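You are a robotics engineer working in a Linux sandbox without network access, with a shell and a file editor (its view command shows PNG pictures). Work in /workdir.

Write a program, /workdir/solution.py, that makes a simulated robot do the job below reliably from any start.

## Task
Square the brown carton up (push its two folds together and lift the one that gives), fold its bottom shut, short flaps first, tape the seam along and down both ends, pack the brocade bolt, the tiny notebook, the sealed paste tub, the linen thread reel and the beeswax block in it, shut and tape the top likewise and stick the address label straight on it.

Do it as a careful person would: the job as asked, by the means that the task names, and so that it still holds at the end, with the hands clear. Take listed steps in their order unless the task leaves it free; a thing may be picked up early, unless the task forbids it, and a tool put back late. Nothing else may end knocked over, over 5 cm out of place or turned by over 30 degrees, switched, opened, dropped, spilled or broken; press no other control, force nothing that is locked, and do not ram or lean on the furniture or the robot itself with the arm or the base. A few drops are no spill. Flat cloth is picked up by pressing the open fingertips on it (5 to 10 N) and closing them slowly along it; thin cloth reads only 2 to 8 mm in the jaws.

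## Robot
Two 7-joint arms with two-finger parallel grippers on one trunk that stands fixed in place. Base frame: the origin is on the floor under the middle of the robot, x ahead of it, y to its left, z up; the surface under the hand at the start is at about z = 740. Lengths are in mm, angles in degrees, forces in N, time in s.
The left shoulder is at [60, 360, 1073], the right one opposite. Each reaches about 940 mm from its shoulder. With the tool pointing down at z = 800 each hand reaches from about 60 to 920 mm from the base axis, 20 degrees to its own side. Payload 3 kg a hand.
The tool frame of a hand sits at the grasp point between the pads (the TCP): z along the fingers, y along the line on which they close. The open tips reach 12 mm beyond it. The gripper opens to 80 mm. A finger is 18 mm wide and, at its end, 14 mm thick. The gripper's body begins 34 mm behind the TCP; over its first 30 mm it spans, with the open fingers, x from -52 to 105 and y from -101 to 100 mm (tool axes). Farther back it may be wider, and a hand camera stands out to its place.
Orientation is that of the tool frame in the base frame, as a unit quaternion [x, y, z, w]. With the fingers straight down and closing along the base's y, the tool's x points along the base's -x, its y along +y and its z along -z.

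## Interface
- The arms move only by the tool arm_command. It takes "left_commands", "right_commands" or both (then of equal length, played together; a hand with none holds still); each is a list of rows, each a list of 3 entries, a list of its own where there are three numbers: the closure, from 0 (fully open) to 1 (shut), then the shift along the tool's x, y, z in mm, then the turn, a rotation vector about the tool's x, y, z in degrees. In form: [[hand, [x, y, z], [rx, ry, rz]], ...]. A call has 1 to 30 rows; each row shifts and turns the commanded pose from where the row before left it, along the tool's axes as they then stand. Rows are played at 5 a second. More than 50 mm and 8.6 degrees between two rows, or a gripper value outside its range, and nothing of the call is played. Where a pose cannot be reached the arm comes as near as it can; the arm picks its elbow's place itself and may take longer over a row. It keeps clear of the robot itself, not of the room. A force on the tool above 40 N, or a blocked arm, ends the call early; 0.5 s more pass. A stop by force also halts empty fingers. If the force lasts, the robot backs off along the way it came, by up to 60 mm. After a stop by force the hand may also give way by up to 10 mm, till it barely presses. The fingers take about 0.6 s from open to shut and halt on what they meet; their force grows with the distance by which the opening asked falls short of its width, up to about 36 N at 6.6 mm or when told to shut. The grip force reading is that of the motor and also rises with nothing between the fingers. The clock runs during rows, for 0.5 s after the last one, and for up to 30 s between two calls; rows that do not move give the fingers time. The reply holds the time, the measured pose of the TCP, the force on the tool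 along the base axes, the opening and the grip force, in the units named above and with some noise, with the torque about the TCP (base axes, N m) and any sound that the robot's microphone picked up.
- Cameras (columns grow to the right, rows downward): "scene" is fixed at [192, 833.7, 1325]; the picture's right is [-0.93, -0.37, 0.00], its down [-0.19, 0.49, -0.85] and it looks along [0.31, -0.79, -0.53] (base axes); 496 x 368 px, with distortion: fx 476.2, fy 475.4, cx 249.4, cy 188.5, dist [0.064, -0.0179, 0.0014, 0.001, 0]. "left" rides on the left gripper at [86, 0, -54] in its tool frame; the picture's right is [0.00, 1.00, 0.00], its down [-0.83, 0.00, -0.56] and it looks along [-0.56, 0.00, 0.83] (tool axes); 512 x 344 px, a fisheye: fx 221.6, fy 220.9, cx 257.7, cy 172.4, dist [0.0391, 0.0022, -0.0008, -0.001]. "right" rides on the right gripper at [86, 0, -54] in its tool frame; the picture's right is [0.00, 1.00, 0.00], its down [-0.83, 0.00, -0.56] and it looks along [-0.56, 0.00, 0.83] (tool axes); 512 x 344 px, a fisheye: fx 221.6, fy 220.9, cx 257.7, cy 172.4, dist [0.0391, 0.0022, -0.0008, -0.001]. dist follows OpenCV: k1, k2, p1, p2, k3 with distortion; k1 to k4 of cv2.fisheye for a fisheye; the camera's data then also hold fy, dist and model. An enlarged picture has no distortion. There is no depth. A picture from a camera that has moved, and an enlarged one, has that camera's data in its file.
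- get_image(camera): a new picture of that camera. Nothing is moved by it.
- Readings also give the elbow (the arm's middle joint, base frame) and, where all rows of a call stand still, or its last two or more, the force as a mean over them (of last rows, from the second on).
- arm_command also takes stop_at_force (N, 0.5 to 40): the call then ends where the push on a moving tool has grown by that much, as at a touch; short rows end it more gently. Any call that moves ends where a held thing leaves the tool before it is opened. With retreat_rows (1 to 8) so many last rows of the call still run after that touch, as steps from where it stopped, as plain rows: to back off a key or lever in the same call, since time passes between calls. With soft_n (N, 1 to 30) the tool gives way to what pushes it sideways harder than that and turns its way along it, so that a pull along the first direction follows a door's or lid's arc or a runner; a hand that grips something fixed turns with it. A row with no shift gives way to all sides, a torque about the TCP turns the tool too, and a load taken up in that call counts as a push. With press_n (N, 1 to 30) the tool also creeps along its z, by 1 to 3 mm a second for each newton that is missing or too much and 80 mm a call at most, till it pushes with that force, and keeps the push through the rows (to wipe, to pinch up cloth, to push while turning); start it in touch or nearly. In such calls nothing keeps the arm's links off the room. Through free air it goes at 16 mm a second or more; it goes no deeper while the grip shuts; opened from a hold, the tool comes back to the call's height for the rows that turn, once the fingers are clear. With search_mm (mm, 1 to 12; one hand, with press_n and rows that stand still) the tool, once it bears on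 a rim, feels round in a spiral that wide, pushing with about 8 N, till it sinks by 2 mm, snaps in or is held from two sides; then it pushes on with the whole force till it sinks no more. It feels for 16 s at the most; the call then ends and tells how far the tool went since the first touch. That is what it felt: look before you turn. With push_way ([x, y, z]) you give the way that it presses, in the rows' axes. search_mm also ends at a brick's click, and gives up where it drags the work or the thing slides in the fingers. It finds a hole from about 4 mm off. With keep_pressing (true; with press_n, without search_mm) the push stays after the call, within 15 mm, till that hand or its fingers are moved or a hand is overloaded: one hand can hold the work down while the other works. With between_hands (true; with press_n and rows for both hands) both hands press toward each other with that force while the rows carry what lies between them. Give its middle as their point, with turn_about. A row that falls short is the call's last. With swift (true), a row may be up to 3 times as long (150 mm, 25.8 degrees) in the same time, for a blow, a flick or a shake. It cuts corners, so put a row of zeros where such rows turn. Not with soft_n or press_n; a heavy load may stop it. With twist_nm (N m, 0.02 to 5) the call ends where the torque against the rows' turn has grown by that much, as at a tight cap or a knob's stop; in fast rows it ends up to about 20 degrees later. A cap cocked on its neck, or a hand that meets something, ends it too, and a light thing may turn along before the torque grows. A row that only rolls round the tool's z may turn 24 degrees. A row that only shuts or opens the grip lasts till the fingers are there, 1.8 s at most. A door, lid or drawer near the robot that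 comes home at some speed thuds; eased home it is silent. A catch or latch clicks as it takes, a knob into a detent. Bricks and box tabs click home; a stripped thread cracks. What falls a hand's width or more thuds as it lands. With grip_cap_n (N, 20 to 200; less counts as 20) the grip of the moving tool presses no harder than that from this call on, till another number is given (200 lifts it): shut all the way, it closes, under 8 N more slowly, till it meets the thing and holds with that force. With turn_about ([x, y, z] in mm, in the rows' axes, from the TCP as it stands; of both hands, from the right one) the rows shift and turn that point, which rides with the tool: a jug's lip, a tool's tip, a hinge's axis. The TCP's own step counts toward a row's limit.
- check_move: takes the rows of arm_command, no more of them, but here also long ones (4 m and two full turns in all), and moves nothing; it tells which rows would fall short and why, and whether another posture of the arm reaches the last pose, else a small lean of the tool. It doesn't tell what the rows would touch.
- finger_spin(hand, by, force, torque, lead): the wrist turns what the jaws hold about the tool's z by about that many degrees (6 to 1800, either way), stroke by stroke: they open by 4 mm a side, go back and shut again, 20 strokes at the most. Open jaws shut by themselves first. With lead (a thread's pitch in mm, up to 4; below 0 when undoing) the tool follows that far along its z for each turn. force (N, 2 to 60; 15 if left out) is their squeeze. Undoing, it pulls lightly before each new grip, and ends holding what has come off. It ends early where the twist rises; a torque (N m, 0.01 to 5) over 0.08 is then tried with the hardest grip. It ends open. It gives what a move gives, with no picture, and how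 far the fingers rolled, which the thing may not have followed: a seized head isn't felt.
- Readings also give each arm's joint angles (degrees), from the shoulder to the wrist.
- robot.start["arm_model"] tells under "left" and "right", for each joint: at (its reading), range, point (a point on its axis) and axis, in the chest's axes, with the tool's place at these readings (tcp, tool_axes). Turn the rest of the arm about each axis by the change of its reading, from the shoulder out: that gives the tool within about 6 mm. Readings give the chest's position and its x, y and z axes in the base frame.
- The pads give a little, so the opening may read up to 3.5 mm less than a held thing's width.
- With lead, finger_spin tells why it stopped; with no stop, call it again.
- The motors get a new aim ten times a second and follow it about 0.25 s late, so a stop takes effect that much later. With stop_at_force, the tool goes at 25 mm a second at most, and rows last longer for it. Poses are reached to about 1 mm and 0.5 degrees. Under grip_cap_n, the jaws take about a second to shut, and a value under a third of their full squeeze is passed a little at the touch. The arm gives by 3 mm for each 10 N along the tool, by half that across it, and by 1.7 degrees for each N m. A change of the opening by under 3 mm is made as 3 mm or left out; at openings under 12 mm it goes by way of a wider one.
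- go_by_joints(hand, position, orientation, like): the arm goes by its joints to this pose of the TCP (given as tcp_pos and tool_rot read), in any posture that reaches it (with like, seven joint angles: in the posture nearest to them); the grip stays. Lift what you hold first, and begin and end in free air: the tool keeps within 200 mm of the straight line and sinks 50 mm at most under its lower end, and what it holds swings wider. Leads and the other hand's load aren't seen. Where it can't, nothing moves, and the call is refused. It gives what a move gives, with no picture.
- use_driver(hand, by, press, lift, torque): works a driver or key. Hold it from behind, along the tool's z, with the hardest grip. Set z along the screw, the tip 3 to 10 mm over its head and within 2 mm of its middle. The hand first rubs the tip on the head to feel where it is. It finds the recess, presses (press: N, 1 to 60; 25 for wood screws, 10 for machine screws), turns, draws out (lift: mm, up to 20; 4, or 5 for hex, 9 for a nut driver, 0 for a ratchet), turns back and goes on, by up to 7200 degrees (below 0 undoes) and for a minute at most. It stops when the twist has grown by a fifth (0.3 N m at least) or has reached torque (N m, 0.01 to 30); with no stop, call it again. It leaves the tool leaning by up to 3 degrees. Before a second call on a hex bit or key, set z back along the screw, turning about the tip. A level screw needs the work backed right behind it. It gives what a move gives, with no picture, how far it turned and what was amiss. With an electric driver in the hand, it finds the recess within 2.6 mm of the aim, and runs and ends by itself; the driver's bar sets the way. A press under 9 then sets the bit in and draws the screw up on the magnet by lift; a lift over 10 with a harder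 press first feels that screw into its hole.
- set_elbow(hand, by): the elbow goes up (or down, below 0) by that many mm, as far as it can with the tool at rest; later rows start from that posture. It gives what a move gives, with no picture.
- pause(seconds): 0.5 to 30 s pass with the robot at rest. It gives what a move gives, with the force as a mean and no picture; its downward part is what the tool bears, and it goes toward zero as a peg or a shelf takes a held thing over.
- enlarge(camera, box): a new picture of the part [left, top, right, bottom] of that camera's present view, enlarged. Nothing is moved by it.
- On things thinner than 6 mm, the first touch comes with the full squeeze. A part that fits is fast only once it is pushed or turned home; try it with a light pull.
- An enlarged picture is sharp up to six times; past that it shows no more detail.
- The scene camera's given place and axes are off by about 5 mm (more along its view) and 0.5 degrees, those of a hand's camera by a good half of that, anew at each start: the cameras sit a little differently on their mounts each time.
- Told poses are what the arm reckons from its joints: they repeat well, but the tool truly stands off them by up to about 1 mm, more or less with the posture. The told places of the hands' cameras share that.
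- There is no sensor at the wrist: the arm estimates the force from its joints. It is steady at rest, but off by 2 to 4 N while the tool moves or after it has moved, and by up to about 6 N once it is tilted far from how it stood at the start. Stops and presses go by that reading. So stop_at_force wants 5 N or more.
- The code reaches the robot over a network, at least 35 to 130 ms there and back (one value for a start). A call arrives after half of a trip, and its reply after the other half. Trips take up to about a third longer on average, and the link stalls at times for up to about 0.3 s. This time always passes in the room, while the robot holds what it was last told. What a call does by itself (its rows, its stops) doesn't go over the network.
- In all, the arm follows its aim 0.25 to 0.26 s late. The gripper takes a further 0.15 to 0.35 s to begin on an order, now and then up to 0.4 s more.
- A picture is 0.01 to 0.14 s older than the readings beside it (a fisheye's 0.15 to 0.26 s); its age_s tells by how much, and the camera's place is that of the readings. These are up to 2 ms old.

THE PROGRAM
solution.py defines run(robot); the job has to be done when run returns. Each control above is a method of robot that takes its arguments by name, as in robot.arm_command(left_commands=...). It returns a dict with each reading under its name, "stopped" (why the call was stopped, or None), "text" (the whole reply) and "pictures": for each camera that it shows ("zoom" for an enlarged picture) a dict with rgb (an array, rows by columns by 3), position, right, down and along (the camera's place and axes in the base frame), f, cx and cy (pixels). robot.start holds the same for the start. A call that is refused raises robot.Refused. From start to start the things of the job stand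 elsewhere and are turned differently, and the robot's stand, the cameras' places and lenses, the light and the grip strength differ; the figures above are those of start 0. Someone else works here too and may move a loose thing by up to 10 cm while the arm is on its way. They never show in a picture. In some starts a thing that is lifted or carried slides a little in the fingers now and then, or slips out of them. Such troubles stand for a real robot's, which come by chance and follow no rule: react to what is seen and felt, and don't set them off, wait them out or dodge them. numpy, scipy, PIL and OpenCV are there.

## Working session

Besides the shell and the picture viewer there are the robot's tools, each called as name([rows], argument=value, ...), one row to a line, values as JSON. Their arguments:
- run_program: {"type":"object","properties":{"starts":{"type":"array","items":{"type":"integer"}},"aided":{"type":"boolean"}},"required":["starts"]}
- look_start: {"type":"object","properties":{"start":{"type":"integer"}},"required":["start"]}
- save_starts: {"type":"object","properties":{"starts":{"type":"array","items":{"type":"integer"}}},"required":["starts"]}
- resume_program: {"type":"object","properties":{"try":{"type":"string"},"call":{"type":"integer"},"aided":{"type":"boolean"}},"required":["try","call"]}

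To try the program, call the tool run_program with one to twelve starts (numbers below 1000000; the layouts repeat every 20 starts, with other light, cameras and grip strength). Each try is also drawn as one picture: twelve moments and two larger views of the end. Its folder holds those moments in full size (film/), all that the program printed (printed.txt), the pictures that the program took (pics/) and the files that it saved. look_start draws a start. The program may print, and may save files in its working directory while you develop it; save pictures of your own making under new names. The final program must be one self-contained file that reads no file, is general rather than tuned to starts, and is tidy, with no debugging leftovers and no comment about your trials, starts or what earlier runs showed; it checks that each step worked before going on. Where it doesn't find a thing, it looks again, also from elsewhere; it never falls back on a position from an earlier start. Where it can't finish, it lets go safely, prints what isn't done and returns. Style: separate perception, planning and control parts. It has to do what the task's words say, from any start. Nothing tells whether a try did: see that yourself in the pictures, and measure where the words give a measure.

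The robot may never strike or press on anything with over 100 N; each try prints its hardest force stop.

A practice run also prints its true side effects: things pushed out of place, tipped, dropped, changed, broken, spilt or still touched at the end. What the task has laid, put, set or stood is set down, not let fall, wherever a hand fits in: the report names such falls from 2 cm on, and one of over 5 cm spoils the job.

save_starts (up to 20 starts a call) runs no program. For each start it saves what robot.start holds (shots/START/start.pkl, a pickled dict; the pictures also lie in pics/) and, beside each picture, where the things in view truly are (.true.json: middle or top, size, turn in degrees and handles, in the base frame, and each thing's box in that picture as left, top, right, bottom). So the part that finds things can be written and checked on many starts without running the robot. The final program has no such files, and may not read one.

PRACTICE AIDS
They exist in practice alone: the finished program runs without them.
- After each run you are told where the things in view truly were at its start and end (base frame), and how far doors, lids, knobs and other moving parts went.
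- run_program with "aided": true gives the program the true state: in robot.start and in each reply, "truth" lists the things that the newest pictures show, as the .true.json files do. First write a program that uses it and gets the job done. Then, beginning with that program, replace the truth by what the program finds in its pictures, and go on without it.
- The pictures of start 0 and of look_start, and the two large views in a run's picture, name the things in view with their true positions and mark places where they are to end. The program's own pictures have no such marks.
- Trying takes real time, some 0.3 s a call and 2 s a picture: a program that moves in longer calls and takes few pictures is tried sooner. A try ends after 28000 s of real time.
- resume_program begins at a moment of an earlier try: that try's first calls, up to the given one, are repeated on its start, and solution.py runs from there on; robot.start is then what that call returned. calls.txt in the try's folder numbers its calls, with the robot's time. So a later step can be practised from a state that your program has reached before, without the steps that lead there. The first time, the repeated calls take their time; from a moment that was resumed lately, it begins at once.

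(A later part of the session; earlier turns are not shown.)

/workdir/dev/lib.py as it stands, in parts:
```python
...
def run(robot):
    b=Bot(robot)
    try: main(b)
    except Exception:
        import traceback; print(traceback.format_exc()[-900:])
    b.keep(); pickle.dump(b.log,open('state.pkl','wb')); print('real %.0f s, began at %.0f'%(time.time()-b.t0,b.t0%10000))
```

run_program(starts=[8,28], aided=true)

```text
start 8: the program ran to its end; ended at 56 s after 25 calls; force stops 0; side effects: none; picture: runs/016_start8/film.png
truly, at the start (base frame, mm): brown carton middle [559.0, 103.0, 742.0], turned -85.0 degrees; brocade bolt middle [663.0, 420.0, 758.0], turned -89.0 degrees; brown carton inside top [514.0, 99.0, 818.0], turned -85.0 degrees; tiny notebook middle [707.0, 324.0, 755.0], turned -95.0 degrees; sealed paste tub middle [602.0, 326.0, 765.0], turned -91.0 degrees; linen thread reel middle [496.0, 323.0, 765.0], turned -91.0 degrees; beeswax block middle [523.0, 418.0, 756.0], turned -83.0 degrees; address label middle [614.0, -414.0, 821.0], turned -95.0 degrees; brown carton back bottom flap middle [482.0, -54.0, 751.0], turned to 0.0 degrees (shut 90.0, open 0.0); brown carton right bottom flap middle [489.0, -89.0, 744.0], turned to -0.0 degrees (shut 90.0, open 0.0); brown carton back wall middle [571.0, -47.0, 751.0], turned to 178.0 degrees (shut 90.0, open 0.0); goods board middle [597.0, 376.0, 743.0], turned -91.0 degrees; brown carton front bottom flap middle [470.0, 96.0, 742.0], turned to 0.0 degrees (shut 90.0, open 0.0); brown carton back top flap middle [659.0, -40.0, 751.0], turned to 0.0 degrees (shut 90.0, open 0.0); brown carton left bottom flap middle [471.0, 131.0, 748.0], turned to 0.0 degrees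 (shut 90.0, open 0.0); brown carton left wall middle [556.0, 138.0, 748.0], turned to 2.0 degrees (shut 90.0, open 0.0)
truly, at the end (base frame, mm): brown carton middle [551.0, 141.0, 742.0], turned -84.0 degrees; brocade bolt middle [663.0, 420.0, 758.0], turned -89.0 degrees; brown carton inside top [507.0, 136.0, 818.0], turned -84.0 degrees; tiny notebook middle [707.0, 324.0, 755.0], turned -95.0 degrees; sealed paste tub middle [602.0, 326.0, 765.0], turned -91.0 degrees; linen thread reel middle [496.0, 323.0, 765.0], turned -91.0 degrees; beeswax block middle [523.0, 418.0, 756.0], turned -83.0 degrees; address label middle [614.0, -414.0, 821.0], turned -95.0 degrees; brown carton back top flap middle [655.0, 2.0, 767.0], turned to 0.0 degrees (shut 90.0, open 0.0); brown carton back wall middle [566.0, -7.0, 767.0], turned to 171.9 degrees (shut 90.0, open 0.0); brown carton back bottom flap middle [478.0, -16.0, 767.0], turned to 0.0 degrees (shut 90.0, open 0.0); brown carton left bottom flap middle [463.0, 168.0, 756.0], turned to -0.0 degrees (shut 90.0, open 0.0); brown carton right bottom flap middle [485.0, -51.0, 752.0], turned to -0.0 degrees (shut 90.0, open 0.0); brown carton front top flap middle [640.0, 149.0, 742.0], turned to 0.1 degrees (shut 90.0, open 0.0); brown carton left top flap middle [632.0, 185.0, 756.0], turned to -0.0 degrees (shut 90.0, open 0.0); brown carton left wall middle [548.0, 176.0, 756.0], turned to 8.1 degrees (shut 90.0, open 0.0)
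truly, parts that move: brown carton back bottom flap turns from 90 (shut) to 0 (open) degrees: 0 at the start, 0 to 0 on the way, 0 at the end; brown carton right bottom flap turns from 90 (shut) to 0 (open) degrees: -0 at the start, -0 to -0 on the way, -0 at the end; brown carton back wall turns from 90 (shut) to 0 (open) degrees: 178 at the start, 100.9 to 178 on the way, 171.9 at the end; brown carton front bottom flap turns from 90 (shut) to 0 (open) degrees: 0 at the start, 0 to 0.1 on the way, 0.1 at the end; brown carton back top flap turns from 90 (shut) to 0 (open) degrees: 0 at the start, 0 to 0 on the way, 0 at the end; brown carton left bottom flap turns from 90 (shut) to 0 (open) degrees: 0 at the start, 0 to 0 on the way, -0 at the end; brown carton left wall turns from 90 (shut) to 0 (open) degrees: 2 at the start, 2 to 79.1 on the way, 8.1 at the end; brown carton left top flap turns from 90 (shut) to 0 (open) degrees: 0 at the start, 0 to 0 on the way, -0 at the end
#6  t=19 |L e(3 7 7) F(-1 20 18) o0 |R e(2 -5 2) F(1 -11 5) o80
      bb=0 bt=0 fb=0? ft=0 lb=0 lt=0 lw=79 rb=-0 [566.0, 38.0, 742.0] -86.0 0
#8  t=26 |L e(-0 -0 -1) F(0 -2 0) o0 |R e(-0 -0 -1) F(-0 2 1) o80
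      bb=0 bt=0 fb=0 ft=0 lb=-0 lt=-0 lw=8 rb=-0? [551.0, 141.0, 742.0] -84.0 0
#9  t=30 |L e(-0 -0 -1) F(0 -1 1) o0 |R e(-0 -0 -1) F(1 2 -2) o80
      bb=0 bt=0 fb=0 ft=0 lb=-0? lt=-0? lw=8? rb=-0 [551.0, 141.0, 742.0] -84.0 0
#11  t=38 |L e(-0 0 -1) F(3 2 1) o0 |R e(1 -1 -1) F(0 -0 -0) o0
#12  t=40 |L e(-0 0 -0) F(2 2 -0) o0 |R e(-0 -1 -1) F(3 -0 -1) o0
#13  t=44 |L e(5 -1 -6) F(2 1 -1) o0 |R e(-20 -16 -10) F(-1 -1 -1) o0
      bb=0 bt=0 fb=0 ft=0 lb=-0 lt=-0 lw=8 rb=-0? [551.0, 141.0, 742.0] -84.0 0
#15  t=45 |L e(8 0 55) F(2 1 0) o0 |R e(-19 -15 63) F(-2 -0 0) o0
      bb=0 bt=0 fb=0? ft=0 lb=-0 lt=-0 lw=8 rb=-0 [551.0, 141.0, 742.0] -84.0 0
#18  t=49 |L e(6 29 114) F(2 2 0) o80 |R e(-25 -13 127) F(-1 0 -0) o80
#19  t=50 |L e(-39 63 171) F(2 2 -0) o80 |R e(14 -54 180) F(1 1 0) o80
      bb=0 bt=0 fb=0? ft=0 lb=-0 lt=-0 lw=8 rb=-0 [551.0, 141.0, 742.0] -84.0 0
#21  t=51 |L e(-37 53 207) F(0 2 -0) o80 |R e(12 -52 221) F(2 -1 2) o80
      bb=0 bt=0 fb=0 ft=0 lb=-0 lt=-0? lw=8 rb=-0 [551.0, 141.0, 742.0] -84.0 0
#22  t=53 |L e(-36 53 207) F(0 2 -0) o44 |R e(13 -52 221) F(2 -1 0) o44
      bb=0 bt=0 fb=0 ft=0 lb=-0 lt=-0? lw=8 rb=-0 [551.0, 141.0, 742.0] -84.0 0
#24  t=56 |L e(-47 84 79) F(2 1 -1) o80 |R e(23 -59 81) F(1 -1 0) o80
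      bb=0 bt=0 fb=0? ft=0 lb=-0 lt=-0 lw=8 rb=-0 [551.0, 141.0, 742.0] -84.0 0
real 96 s, began at 2097

start 28: the program ran to its end; ended at 65 s after 25 calls; force stops 0; side effects: none; picture: runs/016_start28/film.png
truly, at the start (base frame, mm): brown carton middle [559.0, 103.0, 742.0], turned -85.0 degrees; brocade bolt middle [663.0, 420.0, 758.0], turned -89.0 degrees; brown carton inside top [514.0, 99.0, 818.0], turned -85.0 degrees; tiny notebook middle [707.0, 324.0, 755.0], turned -95.0 degrees; sealed paste tub middle [602.0, 326.0, 765.0], turned -91.0 degrees; linen thread reel middle [496.0, 323.0, 765.0], turned -91.0 degrees; beeswax block middle [523.0, 418.0, 756.0], turned -83.0 degrees; address label middle [614.0, -414.0, 821.0], turned -95.0 degrees; brown carton right top flap middle [658.0, -75.0, 744.0], turned to -0.0 degrees (shut 90.0, open 0.0); red tape gun middle [637.0, -262.0, 775.0], turned -5.0 degrees; brown carton back top flap middle [659.0, -40.0, 751.0], turned to 0.0 degrees (shut 90.0, open 0.0); brown carton right wall middle [573.0, -82.0, 744.0], turned to 2.0 degrees (shut 90.0, open 0.0); brown carton back wall middle [571.0, -47.0, 751.0], turned to 178.0 degrees (shut 90.0, open 0.0); brown carton right bottom flap middle [489.0, -89.0, 744.0], turned to -0.0 degrees (shut 90.0, open 0.0); brown carton back bottom flap middle [482.0, -54.0, 751.0], turned to 0.0 degrees (shut 90.0, open 0.0); goods board middle [597.0, 376.0, 743.0], turned -91.0 degrees
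truly, at the end (base frame, mm): brown carton middle [553.0, 145.0, 742.0], turned -85.0 degrees; brocade bolt middle [663.0, 420.0, 758.0], turned -89.0 degrees; brown carton inside top [509.0, 141.0, 818.0], turned -85.0 degrees; tiny notebook middle [707.0, 324.0, 755.0], turned -95.0 degrees; sealed paste tub middle [602.0, 326.0, 765.0], turned -91.0 degrees; linen thread reel middle [496.0, 323.0, 765.0], turned -91.0 degrees; beeswax block middle [523.0, 418.0, 756.0], turned -83.0 degrees; address label middle [614.0, -414.0, 821.0], turned -95.0 degrees; brown carton back wall middle [566.0, -4.0, 760.0], turned to 174.5 degrees (shut 90.0, open 0.0); brown carton back bottom flap middle [477.0, -11.0, 760.0], turned to 0.0 degrees (shut 90.0, open 0.0); brown carton right bottom flap middle [484.0, -46.0, 749.0], turned to -0.0 degrees (shut 90.0, open 0.0); brown carton right wall middle [569.0, -40.0, 749.0], turned to 5.5 degrees (shut 90.0, open 0.0); brown carton left wall middle [550.0, 180.0, 753.0], turned to 5.5 degrees (shut 90.0, open 0.0); brown carton left bottom flap middle [466.0, 173.0, 753.0], turned to 0.0 degrees (shut 90.0, open 0.0); brown carton back top flap middle [654.0, 3.0, 760.0], turned to 0.0 degrees (shut 90.0, open 0.0); brown carton front bottom flap middle [465.0, 138.0, 742.0], turned to 0.0 degrees (shut 90.0, open 0.0)
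truly, parts that move: brown carton right top flap turns from 90 (shut) to 0 (open) degrees: -0 at the start, -0 to -0 on the way, -0 at the end; brown carton back top flap turns from 90 (shut) to 0 (open) degrees: 0 at the start, 0 to 0 on the way, 0 at the end; brown carton right wall turns from 90 (shut) to 0 (open) degrees: 2 at the start, 2 to 83.8 on the way, 5.5 at the end; brown carton back wall turns from 90 (shut) to 0 (open) degrees: 178 at the start, 96.2 to 178 on the way, 174.5 at the end; brown carton right bottom flap turns from 90 (shut) to 0 (open) degrees: -0 at the start, -0 to -0 on the way, -0 at the end; brown carton back bottom flap turns from 90 (shut) to 0 (open) degrees: 0 at the start, 0 to 0 on the way, 0 at the end; brown carton left wall turns from 90 (shut) to 0 (open) degrees: 2 at the start, 2 to 83.8 on the way, 5.5 at the end; brown carton left bottom flap turns from 90 (shut) to 0 (open) degrees: 0 at the start, 0 to 0 on the way, 0 at the end
#6  t=19 |L e(2 4 5) F(-0 14 10) o0 |R e(3 -3 3) F(2 -9 7) o80
      bb=0 bt=0 lb=0 lt=0 lw=84 rb=-0? rt=-0 rw=84 [567.0, 28.0, 742.0] -85.0 0
#8  t=26 |L e(-0 0 0) F(0 0 0) o0 |R e(0 -0 -0) F(-1 -0 2) o80
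      bb=0? bt=0 fb=0 ft=0 lb=0 lt=0 lw=3 rb=-0? rt=-0? rw=3 [553.0, 145.0, 742.0] -85.0 0
#9  t=31 |L e(-0 0 0) F(-0 0 -0) o0 |R e(0 0 -1) F(-0 -1 -1) o80
      bb=0 bt=0 fb=0? ft=0? lb=0? lt=0? lw=3? rb=-0 rt=-0 rw=6 [553.0, 145.0, 742.0] -85.0 0
#11  t=39 |L e(0 0 1) F(1 1 1) o0 |R e(1 0 -0) F(1 2 -0) o0
#12  t=40 |L e(0 1 0) F(2 2 1) o0 |R e(-0 -1 -0) F(-0 1 0) o0
#13  t=45 |L e(0 -0 -0) F(2 0 -0) o0 |R e(0 -0 -0) F(2 -2 -1) o0
      bb=0 bt=0 fb=0? ft=0? lb=0? lt=0 lw=6 rb=-0? rt=-0 rw=6 [553.0, 145.0, 742.0] -85.0 0
#15  t=47 |L e(0 1 -0) F(3 -0 -1) o0 |R e(0 0 -1) F(3 -2 -1) o0
      bb=0 bt=0 fb=0? ft=0? lb=0? lt=0? lw=6 rb=-0 rt=-0 rw=6 [553.0, 145.0, 742.0] -85.0 0
#18  t=53 |L e(-0 -0 0) F(-0 1 1) o80 |R e(-0 -0 -1) F(-1 0 0) o80
#19  t=58 |L e(-0 0 1) F(-0 0 1) o80 |R e(0 0 -0) F(-1 -1 1) o80
      bb=0 bt=0 fb=0 ft=0? lb=0 lt=0? lw=6 rb=-0 rt=-0? rw=6 [553.0, 145.0, 742.0] -85.0 0
#21  t=59 |L e(0 1 1) F(0 0 0) o80 |R e(-0 0 -0) F(-0 -2 0) o80
      bb=0 bt=0? fb=0 ft=0? lb=0 lt=0? lw=6 rb=-0 rt=-0? rw=6 [553.0, 145.0, 742.0] -85.0 0
#22  t=61 |L e(0 1 1) F(0 0 0) o44 |R e(-0 0 -0) F(-0 -2 0) o44
      bb=0 bt=0? fb=0 ft=0? lb=0 lt=0? lw=6 rb=-0 rt=-0? rw=6 [553.0, 145.0, 742.0] -85.0 0
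#24  t=65 |L e(0 1 1) F(-0 -0 0) o80 |R e(0 -0 -0) F(-1 -1 -1) o80
      bb=0 bt=0 fb=0 ft=0? lb=0 lt=0? lw=6 rb=-0 rt=-0? rw=6 [553.0, 145.0, 742.0] -85.0 0
real 103 s, began at 2099
```

```bash
cd /workdir; python3 - <<'E'
import pickle,numpy as np
for s in (8,0,11):
    st=pickle.load(open(f'shots/{s}/start.pkl','rb'))
    if s==8:
        print([k for k in st]); print(st['text'][:1500])
        for h in ('left','right'):
            m=st['arm_model'][h]
            print(h,m)
    print(st['chest position'],st['left_joint angles'],st['right_joint angles'])
E
python3 - <<'E'
import os
for g in ('egl','osmesa','glfw'):
    import subprocess
    r=subprocess.run(['python3','-c',"import mujoco;m=mujoco.MjModel.from_xml_string('<mujoco/>');r=mujoco.Renderer(m);print('ok',mujoco.__version__)"],env=dict(os.environ,MUJOCO_GL=g),capture_output=True,text=True)
    print(g,r.stdout,r.stderr[-100:])
E
```

```text
['stopped', 'text', 'clock', 'left_tcp_pos', 'left_tool_rot', 'left_force', 'left_torque', 'left_opening', 'left_grasp_force', 'left_joint angles', 'left_elbow', 'right_tcp_pos', 'right_tool_rot', 'right_force', 'right_torque', 'right_opening', 'right_grasp_force', 'right_joint angles', 'right_elbow', 'chest position', 'chest axes', 'pictures', 'arm_model']
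clock: 0.0
left_tcp_pos: [481.7, 387.6, 1043.9]
left_tool_rot: [0.0, 1.0, 0.0, 0.0]
left_force: [0.0, 0.0, 0.0]
left_torque: [0.0, 0.0, 0.0]
left_opening: 79.9
left_grasp_force: 0.1
left_joint angles: [-4.3, -19.8, 0.5, 144.0, 0.2, 55.8, -3.9]
left_elbow: [31.1, 357.0, 1397.9]
right_tcp_pos: [482.1, -58.5, 1029.7]
right_tool_rot: [0.001, 1.0, 0.0, 0.0]
right_force: [0.0, 0.0, 0.0]
right_torque: [0.0, 0.0, 0.0]
right_opening: 79.9
right_grasp_force: 0.0
right_joint angles: [29.3, -2.3, 6.2, 127.7, 0.3, 54.6, 35.4]
right_elbow: [116.2, -318.0, 1392.0]
chest position: [-0.1, 0.1, 1073.0]
chest axes: [[1.0, 0.0, 0.0], [0.0, 1.0, 0.0], [0.0, 0.0, 1.0]]
left {'at': [-4.31, -19.81, 0.54, 143.99, 0.21, 55.83, -3.92], 'range': [[-164.0, 164.0], [-99.0, 99.0], [-164.0, 164.0], [6.0, 174.0], [-164.0, 164.0], [-33.0, 179.0], [-209.0, 119.0]], 'point': [[60.0, 360.0, 0.0], [60.0, 360.0, 0.0], [-46.8, 352.0, 297.3], [30.7, 357.0, 325.3], [393.8, 381.6, 177.8], [393.8, 381.6, 177.8], [481.6, 387.6, 70.7]], 'axis': [[0.0, 0.0, -1.0], [-0.0751, 0.9972, 0.0], [0.338, 0.0255, -0.9408], [-0.0663, 0.9978, 0.0032], [-0.8253, -0.0566, 0.5619], [-0.0684, 0.9977, 0.0001], [0.0003, -0.0001, 1.0]], 'slides': [False, False, False, False, False, False, False], 'tcp': [481.6, 387.6, -29.3], 'tool_axes': [[-1.0, -0.0001, 0.0003], [-0.0001, 1.0, 0.0001], [-0.0003, 0.0001, -1.0]]}
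right {'at': [29.31, -2.3, 6.2, 127.71, 0.28, 54.56, 35.45], 'range': [[-164.0, 164.0], [-99.0, 99.0], [-164.0, 164.0], [6.0, 174.0], [-164.0, 164.0], [-33.0, 179.0], [-209.0, 119.0]], 'point': [[60.0, -360.0, 0.0], [60.0, -360.0, 0.0], [49.0, -366.2, 315.7], [116.1, -318.3, 319.0], [410.1, -109.4, 163.7], [410.1, -109.4, 163.7], [482.0, -58.5, 56.7]], 'axis': [[0.0, 0.0, 1.0], [-0.4895, 0.872, 0.0], [-0.0349, -0.0196, 0.9992], [-0.5807, 0.8141, -0.0043], [0.6648, 0.4712, -0.5797], [-0.5784, 0.8158, -0.0003], [0.0003, -0.0002, -1.0]], 'slides': [False, False, False, False, False, False, False], 'tcp': [482.0, -58.5, -43.3], 'tool_axes': [[-1.0, 0.0019, -0.0003], [0.0019, 1.0, -0.0002], [0.0003, -0.0002, -1.0]]}
[-0.1, 0.1, 1073.0] [-4.3, -19.8, 0.5, 144.0, 0.2, 55.8, -3.9] [29.3, -2.3, 6.2, 127.7, 0.3, 54.6, 35.4]
[-0.1, 0.0, 1073.0] [-7.7, -12.8, 1.2, 130.4, 0.3, 62.4, -6.7] [16.4, -2.3, 4.4, 127.5, 0.2, 54.7, 20.7]
[0.2, -0.1, 1073.1] [-7.7, -37.7, 3.1, 163.7, 2.3, 54.0, -6.7] [39.8, 10.2, 4.7, 113.8, -1.0, 56.1, 44.9]
egl   ^^^^^^^^^^^^^^^^^^^^^^^^^^^^^^
AttributeError: 'NoneType' object has no attribute 'eglQueryString'

osmesa                     ^^^^^^^^^^^^^^^^
AttributeError: 'NoneType' object has no attribute 'glGetError'

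glfw  ost likely means that a valid OpenGL context has not been created before mjr_makeContext was called
```

```bash
cd /workdir; ls; cat mk.sh
```

```text
dev
mk.sh
pics
runs
shots
solution.py
start0
tools
#!/usr/bin/env python3
import sys,pickle,glob
src=open('/workdir/dev/lib.py').read(); a=sys.argv[1:]
if a[0]=='-r':
    d=glob.glob('/workdir/runs/%03d_*'%int(a[1]))[0]; n=int(a[2]); a=a[3:]
    log=pickle.load(open(d+'/state.pkl','rb')); log={k:v for k,v in log.items() if k<=n}
    src=src.replace('RESUME=None#R','RESUME=(%d,%r)'%(n,pickle.dumps(log))); print('resume',d,n)
open('/workdir/solution.py','w').write(src+''.join(open(f).read() for f in a))
```

```bash
cd /workdir; cat dev/lib.py; cat dev/sq.py; cat dev/e12.py
```

```text
import math, time, pickle
import numpy as np
import cv2
from scipy.spatial.transform import Rotation as Rot

def rv(axis, deg):
    a=np.asarray(axis,float); return Rot.from_rotvec(a/np.linalg.norm(a)*math.radians(deg)).as_matrix()
def rz(d): return rv([0,0,1],d)
def ry(d): return rv([0,1,0],d)
def rx(d): return rv([1,0,0],d)
def V(*a): return np.array(a,float)
def unit(v): v=np.asarray(v,float); return v/np.linalg.norm(v)
DOWN=np.diag([-1.,1.,-1.])
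def T(p,R=np.eye(3)):
    M=np.eye(4); M[:3,:3]=R; M[:3,3]=p; return M
def inv(M):
    R=M[:3,:3]; return T(-R.T@M[:3,3],R.T)
def ap(M,p): return np.asarray(p,float)@M[:3,:3].T+M[:3,3]
def frame(z,x=None,y=None):
    z=unit(z)
    if x is not None:
        x=unit(np.asarray(x,float)-z*np.dot(x,z)); y=np.cross(z,x)
    else:
        y=unit(np.asarray(y,float)-z*np.dot(y,z)); x=np.cross(y,z)
    return np.column_stack([x,y,z])
def rvec(R): return np.degrees(Rot.from_matrix(R).as_rotvec())
def lerp(A,B,s):
    return T(A[:3,3]+(B[:3,3]-A[:3,3])*s, A[:3,:3]@Rot.from_rotvec(np.radians(rvec(A[:3,:3].T@B[:3,:3]))*s).as_matrix())
def nsteps(A,B,mm,deg):
    return max(1,math.ceil(np.linalg.norm(B[:3,3]-A[:3,3])/mm-1e-6),math.ceil(np.linalg.norm(rvec(A[:3,:3].T@B[:3,:3]))/deg-1e-6))
np.set_printoptions(precision=1,suppress=True,linewidth=200)
H=('left','right')
RESUME=None#R
def sample(way,mm,deg,land=8,acc=14):
    ws=list(way.values()); m=len(ws[0])-1
    D=[np.array([w[i+1][:3,3]-w[i][:3,3] for w in ws]) for i in range(m)]
    L=[max(np.linalg.norm(D[i],axis=1).max(),max(np.linalg.norm(rvec(w[i][:3,:3].T@w[i+1][:3,:3])) for w in ws)*mm/deg,1e-3) for i in range(m)]
    v=[acc]+[min(mm,acc/max(1e-3,np.linalg.norm(D[i+1]/L[i+1]-D[i]/L[i],axis=1).max())) for i in range(m-1)]+[land]
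    for i in range(m-1,0,-1): v[i]=min(v[i],math.sqrt(v[i+1]**2+2*acc*L[i]))
    out={h:[] for h in way}
    for i in range(m):
        x=np.linspace(0,L[i],41); c=(x[1:]+x[:-1])/2
        sp=np.minimum(mm,np.minimum(np.sqrt(v[i]**2+2*acc*c),np.sqrt((v[i+1]*.5)**2+2*acc*.6*(L[i]-c)) if i==m-1 else np.sqrt(v[i+1]**2+2*acc*(L[i]-c))))
        t=np.concatenate([[0],np.cumsum(np.diff(x)/sp)]); n=max(1,math.ceil(t[-1]-1e-3))
        for f in np.interp(np.arange(1,n+1)/n*t[-1],t,x)/L[i]:
            for h,w in way.items(): out[h].append(lerp(w[i],w[i+1],f))
    return out
class Bot:
    def __init__(s,robot):
        s.r=robot; s.last=robot.start; s.truth={}; s.cmd={}; s.grip={}; s.n=0
        s.note(robot.start)
        for h in H:
            s.cmd[h]=s.pose(h); o=s.last[h+'_opening']
            s.grip[h]=0.0 if o>78 else 1.0
        s.log={}; s.mem={}; s.t0=time.time()
        if RESUME:
            s.n,s.log=RESUME[0],pickle.loads(RESUME[1]); cmd,grip,mem=s.log[s.n]
            s.cmd={h:np.array(v) for h,v in cmd.items()}; s.grip=dict(grip); s.mem=pickle.loads(mem)
            for t in s.truth.values(): t['n']=s.n
    def keep(s):
        s.log[s.n]=({h:v.tolist() for h,v in s.cmd.items()},dict(s.grip),pickle.dumps(s.mem))
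    def note(s,r):
        if 'left_tcp_pos' in r: s.last=r
        if 'truth' in r:
            tr=r['truth']
            if isinstance(tr,dict): tr=tr.get('things',tr)
            for t in tr:
                t=dict(t); t['n']=getattr(s,'n',0); s.truth[t['name']]=t
        return r
    def call(s,name,**k):
        s.n+=1
        return s.note(getattr(s.r,name)(**k))
    def pose(s,h): return T(s.last[h+'_tcp_pos'],Rot.from_quat(s.last[h+'_tool_rot']).as_matrix())
    def force(s,h): return np.array(s.last[h+'_force'])
    def show(s,tag=''):
        o='#%d %s t=%.0f'%(s.n,tag,s.last['clock'])
        for h in H:
            o+=' |%s e(%.0f %.0f %.0f) F(%.0f %.0f %.0f) o%.0f'%(h[0].upper(),*(s.pose(h)[:3,3]-s.cmd[h][:3,3]),*s.force(h),s.last[h+'_opening'])
        if s.last.get('stopped'): o+=' STOP:'+str(s.last['stopped'])
        for l in s.last['text'].split('\n'):
            if 'sound' in l.lower() or 'heard' in l.lower(): o+=' '+l
        print(o)
    def play(s,left=None,right=None,gl=None,gr=None,tag='',quiet=False,**opt):
        paths={h:list(p) for h,p in (('left',left),('right',right)) if p is not None}
        n=max(len(p) for p in paths.values())
        g={'left':gl,'right':gr}
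        for h in paths:
            paths[h]+= [paths[h][-1]]*(n-len(paths[h]))
            if g[h] is None: g[h]=s.grip[h]
            if np.isscalar(g[h]): g[h]=[g[h]]*n
        for i in range(0,n,30):
            k={}; s.keep()
            for h,p in paths.items():
                rows=[]; A=s.cmd[h]
                for j in range(i,min(n,i+30)):
                    D=inv(A)@p[j]; rows.append([float(g[h][j]),D[:3,3].tolist(),rvec(D[:3,:3]).tolist()]); A=p[j]
                k[h+'_commands']=rows; s.cmd[h]=A; s.grip[h]=float(rows[-1][0])
            r=s.call('arm_command',**k,**opt)
            if not quiet or r['stopped']: s.show(tag)
            if r['stopped'] or 'press_n' in opt or 'soft_n' in opt:
                for h in paths: s.cmd[h]=s.pose(h)
                if r['stopped']: return r
        return r
    def go(s,left=None,right=None,mm=45,deg=8,hold=0,land=8,**k):
        way={h:(w if isinstance(w,list) else [w]) for h,w in (('left',left),('right',right)) if w is not None}
        m=max(len(w) for w in way.values())
        for h in way: way[h]=[s.cmd[h]]+way[h]+[way[h][-1]]*(m-len(way[h]))
        out=sample(way,mm,deg,land)
        for h in out: out[h]+=[out[h][-1]]*hold
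        return s.play(**out,**k)
    def jaw(s,h,mm,rows=1,**k):
        return s.play(**{h:[s.cmd[h]]*rows,'g'+h[0]:min(1,max(0,1-mm/80))},**k)
    def pic(s,c): s.keep(); return s.call('get_image',camera=c)['pictures'][c]
    def zoom(s,c,box): s.keep(); return s.call('enlarge',camera=c,box=[int(b) for b in box])['pictures']['zoom']
    def pause(s,t,tag=''):
        s.keep(); r=s.call('pause',seconds=t); s.show(tag); return r
    def angles(s):
        c=s.truth.get('brown carton',{})
        print('     ',' '.join('%s=%.0f%s'%(''.join(w[0] for w in n.split()[2:4]),t['now'],'' if t['n']>=s.n else '?') for n,t in sorted(s.truth.items()) if 'moves' in t and n[13:] not in ('back wall',)), c.get('centre'),c.get('yaw'),c.get('tilt'))
def project(c,P):
    d=np.asarray(P,float)-c['position']; x,y,z=d@c['right'],d@c['down'],d@c['along']
    k=c.get('dist'); m=c.get('model')
    if m=='fisheye':
        r=np.hypot(x,y)+1e-9; th=np.arctan2(r,z); td=th*(1+k[0]*th**2+k[1]*th**4+k[2]*th**6+k[3]*th**8); a,b=x/r*td,y/r*td
    else:
        a,b=x/z,y/z
        if k is not None:
            r2=a*a+b*b; g=1+k[0]*r2+k[1]*r2**2+k[4]*r2**3
            a,b=a*g+2*k[2]*a*b+k[3]*(r2+2*a*a), b*g+k[2]*(r2+2*b*b)+2*k[3]*a*b
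    return np.stack([c['f']*a+c['cx'],c.get('fy',c['f'])*b+c['cy']],-1)
def zoom_at(b,cam,P,half):
    c=b.pic(cam) if cam!='scene' or not hasattr(b,'scene') else b.scene
    if cam=='scene': b.scene=c
    u,v=project(c,P); r=half*c['f']/np.linalg.norm(np.asarray(P)-c['position'])
    hh,ww=c['rgb'].shape[:2]
    return b.zoom(cam,[max(0,u-r),max(0,v-r*.7),min(ww,u+r),min(hh,v+r*.7)])
CAM=T([86,0,-54],np.column_stack([[0,1,0],[-0.8278,0,-0.561],[-0.561,0,0.8278]]))
def look_pose(target,dist,direction,xhint,off=15):
    """tool pose whose camera sees target along direction, `off` degrees above the picture's middle"""
    d=unit(direction); R=frame(d,x=xhint)@ry(34.1-off)
    return T(np.asarray(target)-d*dist-R@CAM[:3,3],R)
def carton_frame(b):
    t=b.truth['brown carton']; return T([t['centre'][0],t['centre'][1],740],rz(t['yaw']))

def at(F,p,R,pt=(0,0,0)):
    """pose with tool point pt at p and orientation R, both in frame F"""
    return F@T(np.asarray(p,float)-R@np.asarray(pt,float),R)
def sind(a): return math.sin(math.radians(a))
def cosd(a): return math.cos(math.radians(a))
def run(robot):
    b=Bot(robot)
    try: main(b)
    except Exception:
        import traceback; print(traceback.format_exc()[-900:])
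    b.keep(); pickle.dump(b.log,open('state.pkl','wb')); print('real %.0f s, began at %.0f'%(time.time()-b.t0,b.t0%10000))
import os
START=int(os.getcwd().split('start')[-1])
RL=frame([0,0,-1],x=[-1,0,0]); RR=frame([0,0,-1],x=[1,0,0]); RD=frame([0,0,-1],x=[0,-1,0])
def wall(b): return max((t for n,t in b.truth.items() if n in('brown carton left wall','brown carton right wall')),key=lambda t:t['n'])['now']
def square(b,over=170,mid=90):
    C=carton_frame(b)
    def L(d,z=1.5): return at(C,[-110+d,0,z+3],RL,[-9,0,9])
    def Rr(a,d,dz=2.5):
        P=V(110+150*cosd(a)+3*sind(a),0,3+150*sind(a)-3*cosd(a)); dg=unit(P-V(-110,0,0))
        return at(C,P-d*dg+V(0,0,dz),RR,[-9,0,9])
    b.go(left=[L(-15,100),L(-8,4),L(-3)],right=[Rr(2,-15,100),Rr(2,-8,5),Rr(2,-3)],gl=1,gr=1,hold=1,quiet=True)
    b.go(left=[L(d) for d in (2.5,2.5,11,11,7,5,4,4,4)],right=[Rr(a,d) for a,d in ((2,2.5),(5.5,2.5),(5.5,11),(11,11),(16,7),(20,5),(26,4),(32,4),(38,4))],mm=8,quiet=True)
    if wall(b)<10: print('not open'); return None
    b.go(left=L(0),right=[Rr(a,d) for a,d in ((28,2),(18,0),(12,-8))],quiet=True)
    a0=wall(b)
    def gap(a): return max(0,43-55/math.tan(math.radians(a))+3/sind(a))
    def cen(a): return mid*min(1,max(0,(1-cosd(a))/.75))
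    def Vh(a,d,dz): return at(C,[cen(a)+110+150*cosd(a)+3*sind(a)-d,0,6+150*sind(a)+dz],ry(12)@RD,[0,-40,-5])
    b.go(right=[Vh(a0,-8,70),Vh(a0,-8,3)],gr=0,quiet=True)
    A=list(range(20,91,5))
    b.go(left=[L(0)]+[L(cen(a)-gap(a),2) for a in A]+[L(mid-gap(90)-2,2)],right=[Vh(a0,2,3)]+[Vh(a,2,3) for a in A]+[Vh(90,0,-3)],hold=1); b.angles()
    if wall(b)<70: return None
    tip=ap(inv(C)@Vh(90,0,-3),[0,40,12])
    def O(a,dz=0): return at(C,tip+V(150*cosd(a),0,150*sind(a)-150+dz),ry(12-min(a-90,30)*.4)@RD,[0,40,12])
    b.go(left=[T(C[:3,0]*-25+V(0,0,20))@b.cmd['left'],at(C,[-270,0,250],RL)],quiet=True)
    b.go(right=[O(a) for a in range(95,over+1,5)],hold=1); b.angles()
    b.go(right=[O(a) for a in range(over-5,94,-5)]+[O(95,30)],hold=2); b.pic('scene'); b.angles()
    return C@T([mid,0,0])
def gun_frame(b):
    t=b.truth['red tape gun']; return T([t['centre'][0],t['centre'][1],775],rz(t['yaw']))
def roll(b,F0,h0,F1,h1,sign,lift):
    """F: table frames under the box centre (x along length); h centre heights; sign +1: top goes toward +y"""
    def K(s,dz=0):
        F=lerp(F0,F1,s); return F@T([0,0,h0+(h1-h0)*s+dz],rx(-sign*(90*s-45)))
    def hand(k,side,d,up=0):
        R=ry(45*side)@(RR if side>0 else RL)
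        return T([0,0,up])@at(k,[side*(113-d),0,42],R,[-7.5,0,10.5])
    def both(ks): return dict(left=[hand(k,-1,d,up) for k,d,up in ks],right=[hand(k,1,d,up) for k,d,up in ks])
    b.go(**both([(K(0),-25,110),(K(0),-12,0)]),gl=1,gr=1,hold=1)
    b.go(**both([(K(0),4.5,0)]),mm=8,hold=1)
    b.go(**both([(K(0,lift),4.5,0),(K(1,lift),4.5,0)]),hold=1,mm=30,deg=7); b.pic('scene'); b.angles()
    b.go(**both([(K(1,0),4.5,0)]),mm=20,hold=1)
    b.go(**both([(K(1),-12,0),(K(1),-30,20),(K(1),-60,150)]),quiet=True); b.pic('scene'); b.angles()
def short_flaps(b,S,rim):
    def hand(side,x,h): return at(S,[side*x,-15,rim+h],RD,[0,0,12])
    def both(w): return dict(left=[hand(-1,*p) for p in w],right=[hand(1,*p) for p in w])
    b.go(**both([(190,110),(175,52)]),gl=0,gr=0,hold=1)
    b.go(**both([(165,52),(135,48),(119,35),(119,0)]),mm=15,hold=1); b.pic('scene'); b.angles()
    b.go(**both([(119,-42)]),mm=15,hold=1); b.angles()
    b.play(**both([(119,-42)]*3),gl=.45,gr=.45); b.angles()
    b.play(**both([(119,-42)]*3),gl=0,gr=0,quiet=True)
    b.go(**both([(119,110)]),mm=25,hold=1); b.pic('scene'); b.angles()
def main(b):
    b.pic('scene')
    F=square(b,over=170 if START<20 else 175)
    if F is None: return
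    F=carton_frame(b)
    S=T([F[0,3]-20,F[1,3]+20,740],rz(-45 if START<20 else -90)); b.mem['S']=S
    roll(b,F,78,S,125.5,1,80)
    short_flaps(b,S,176)
```

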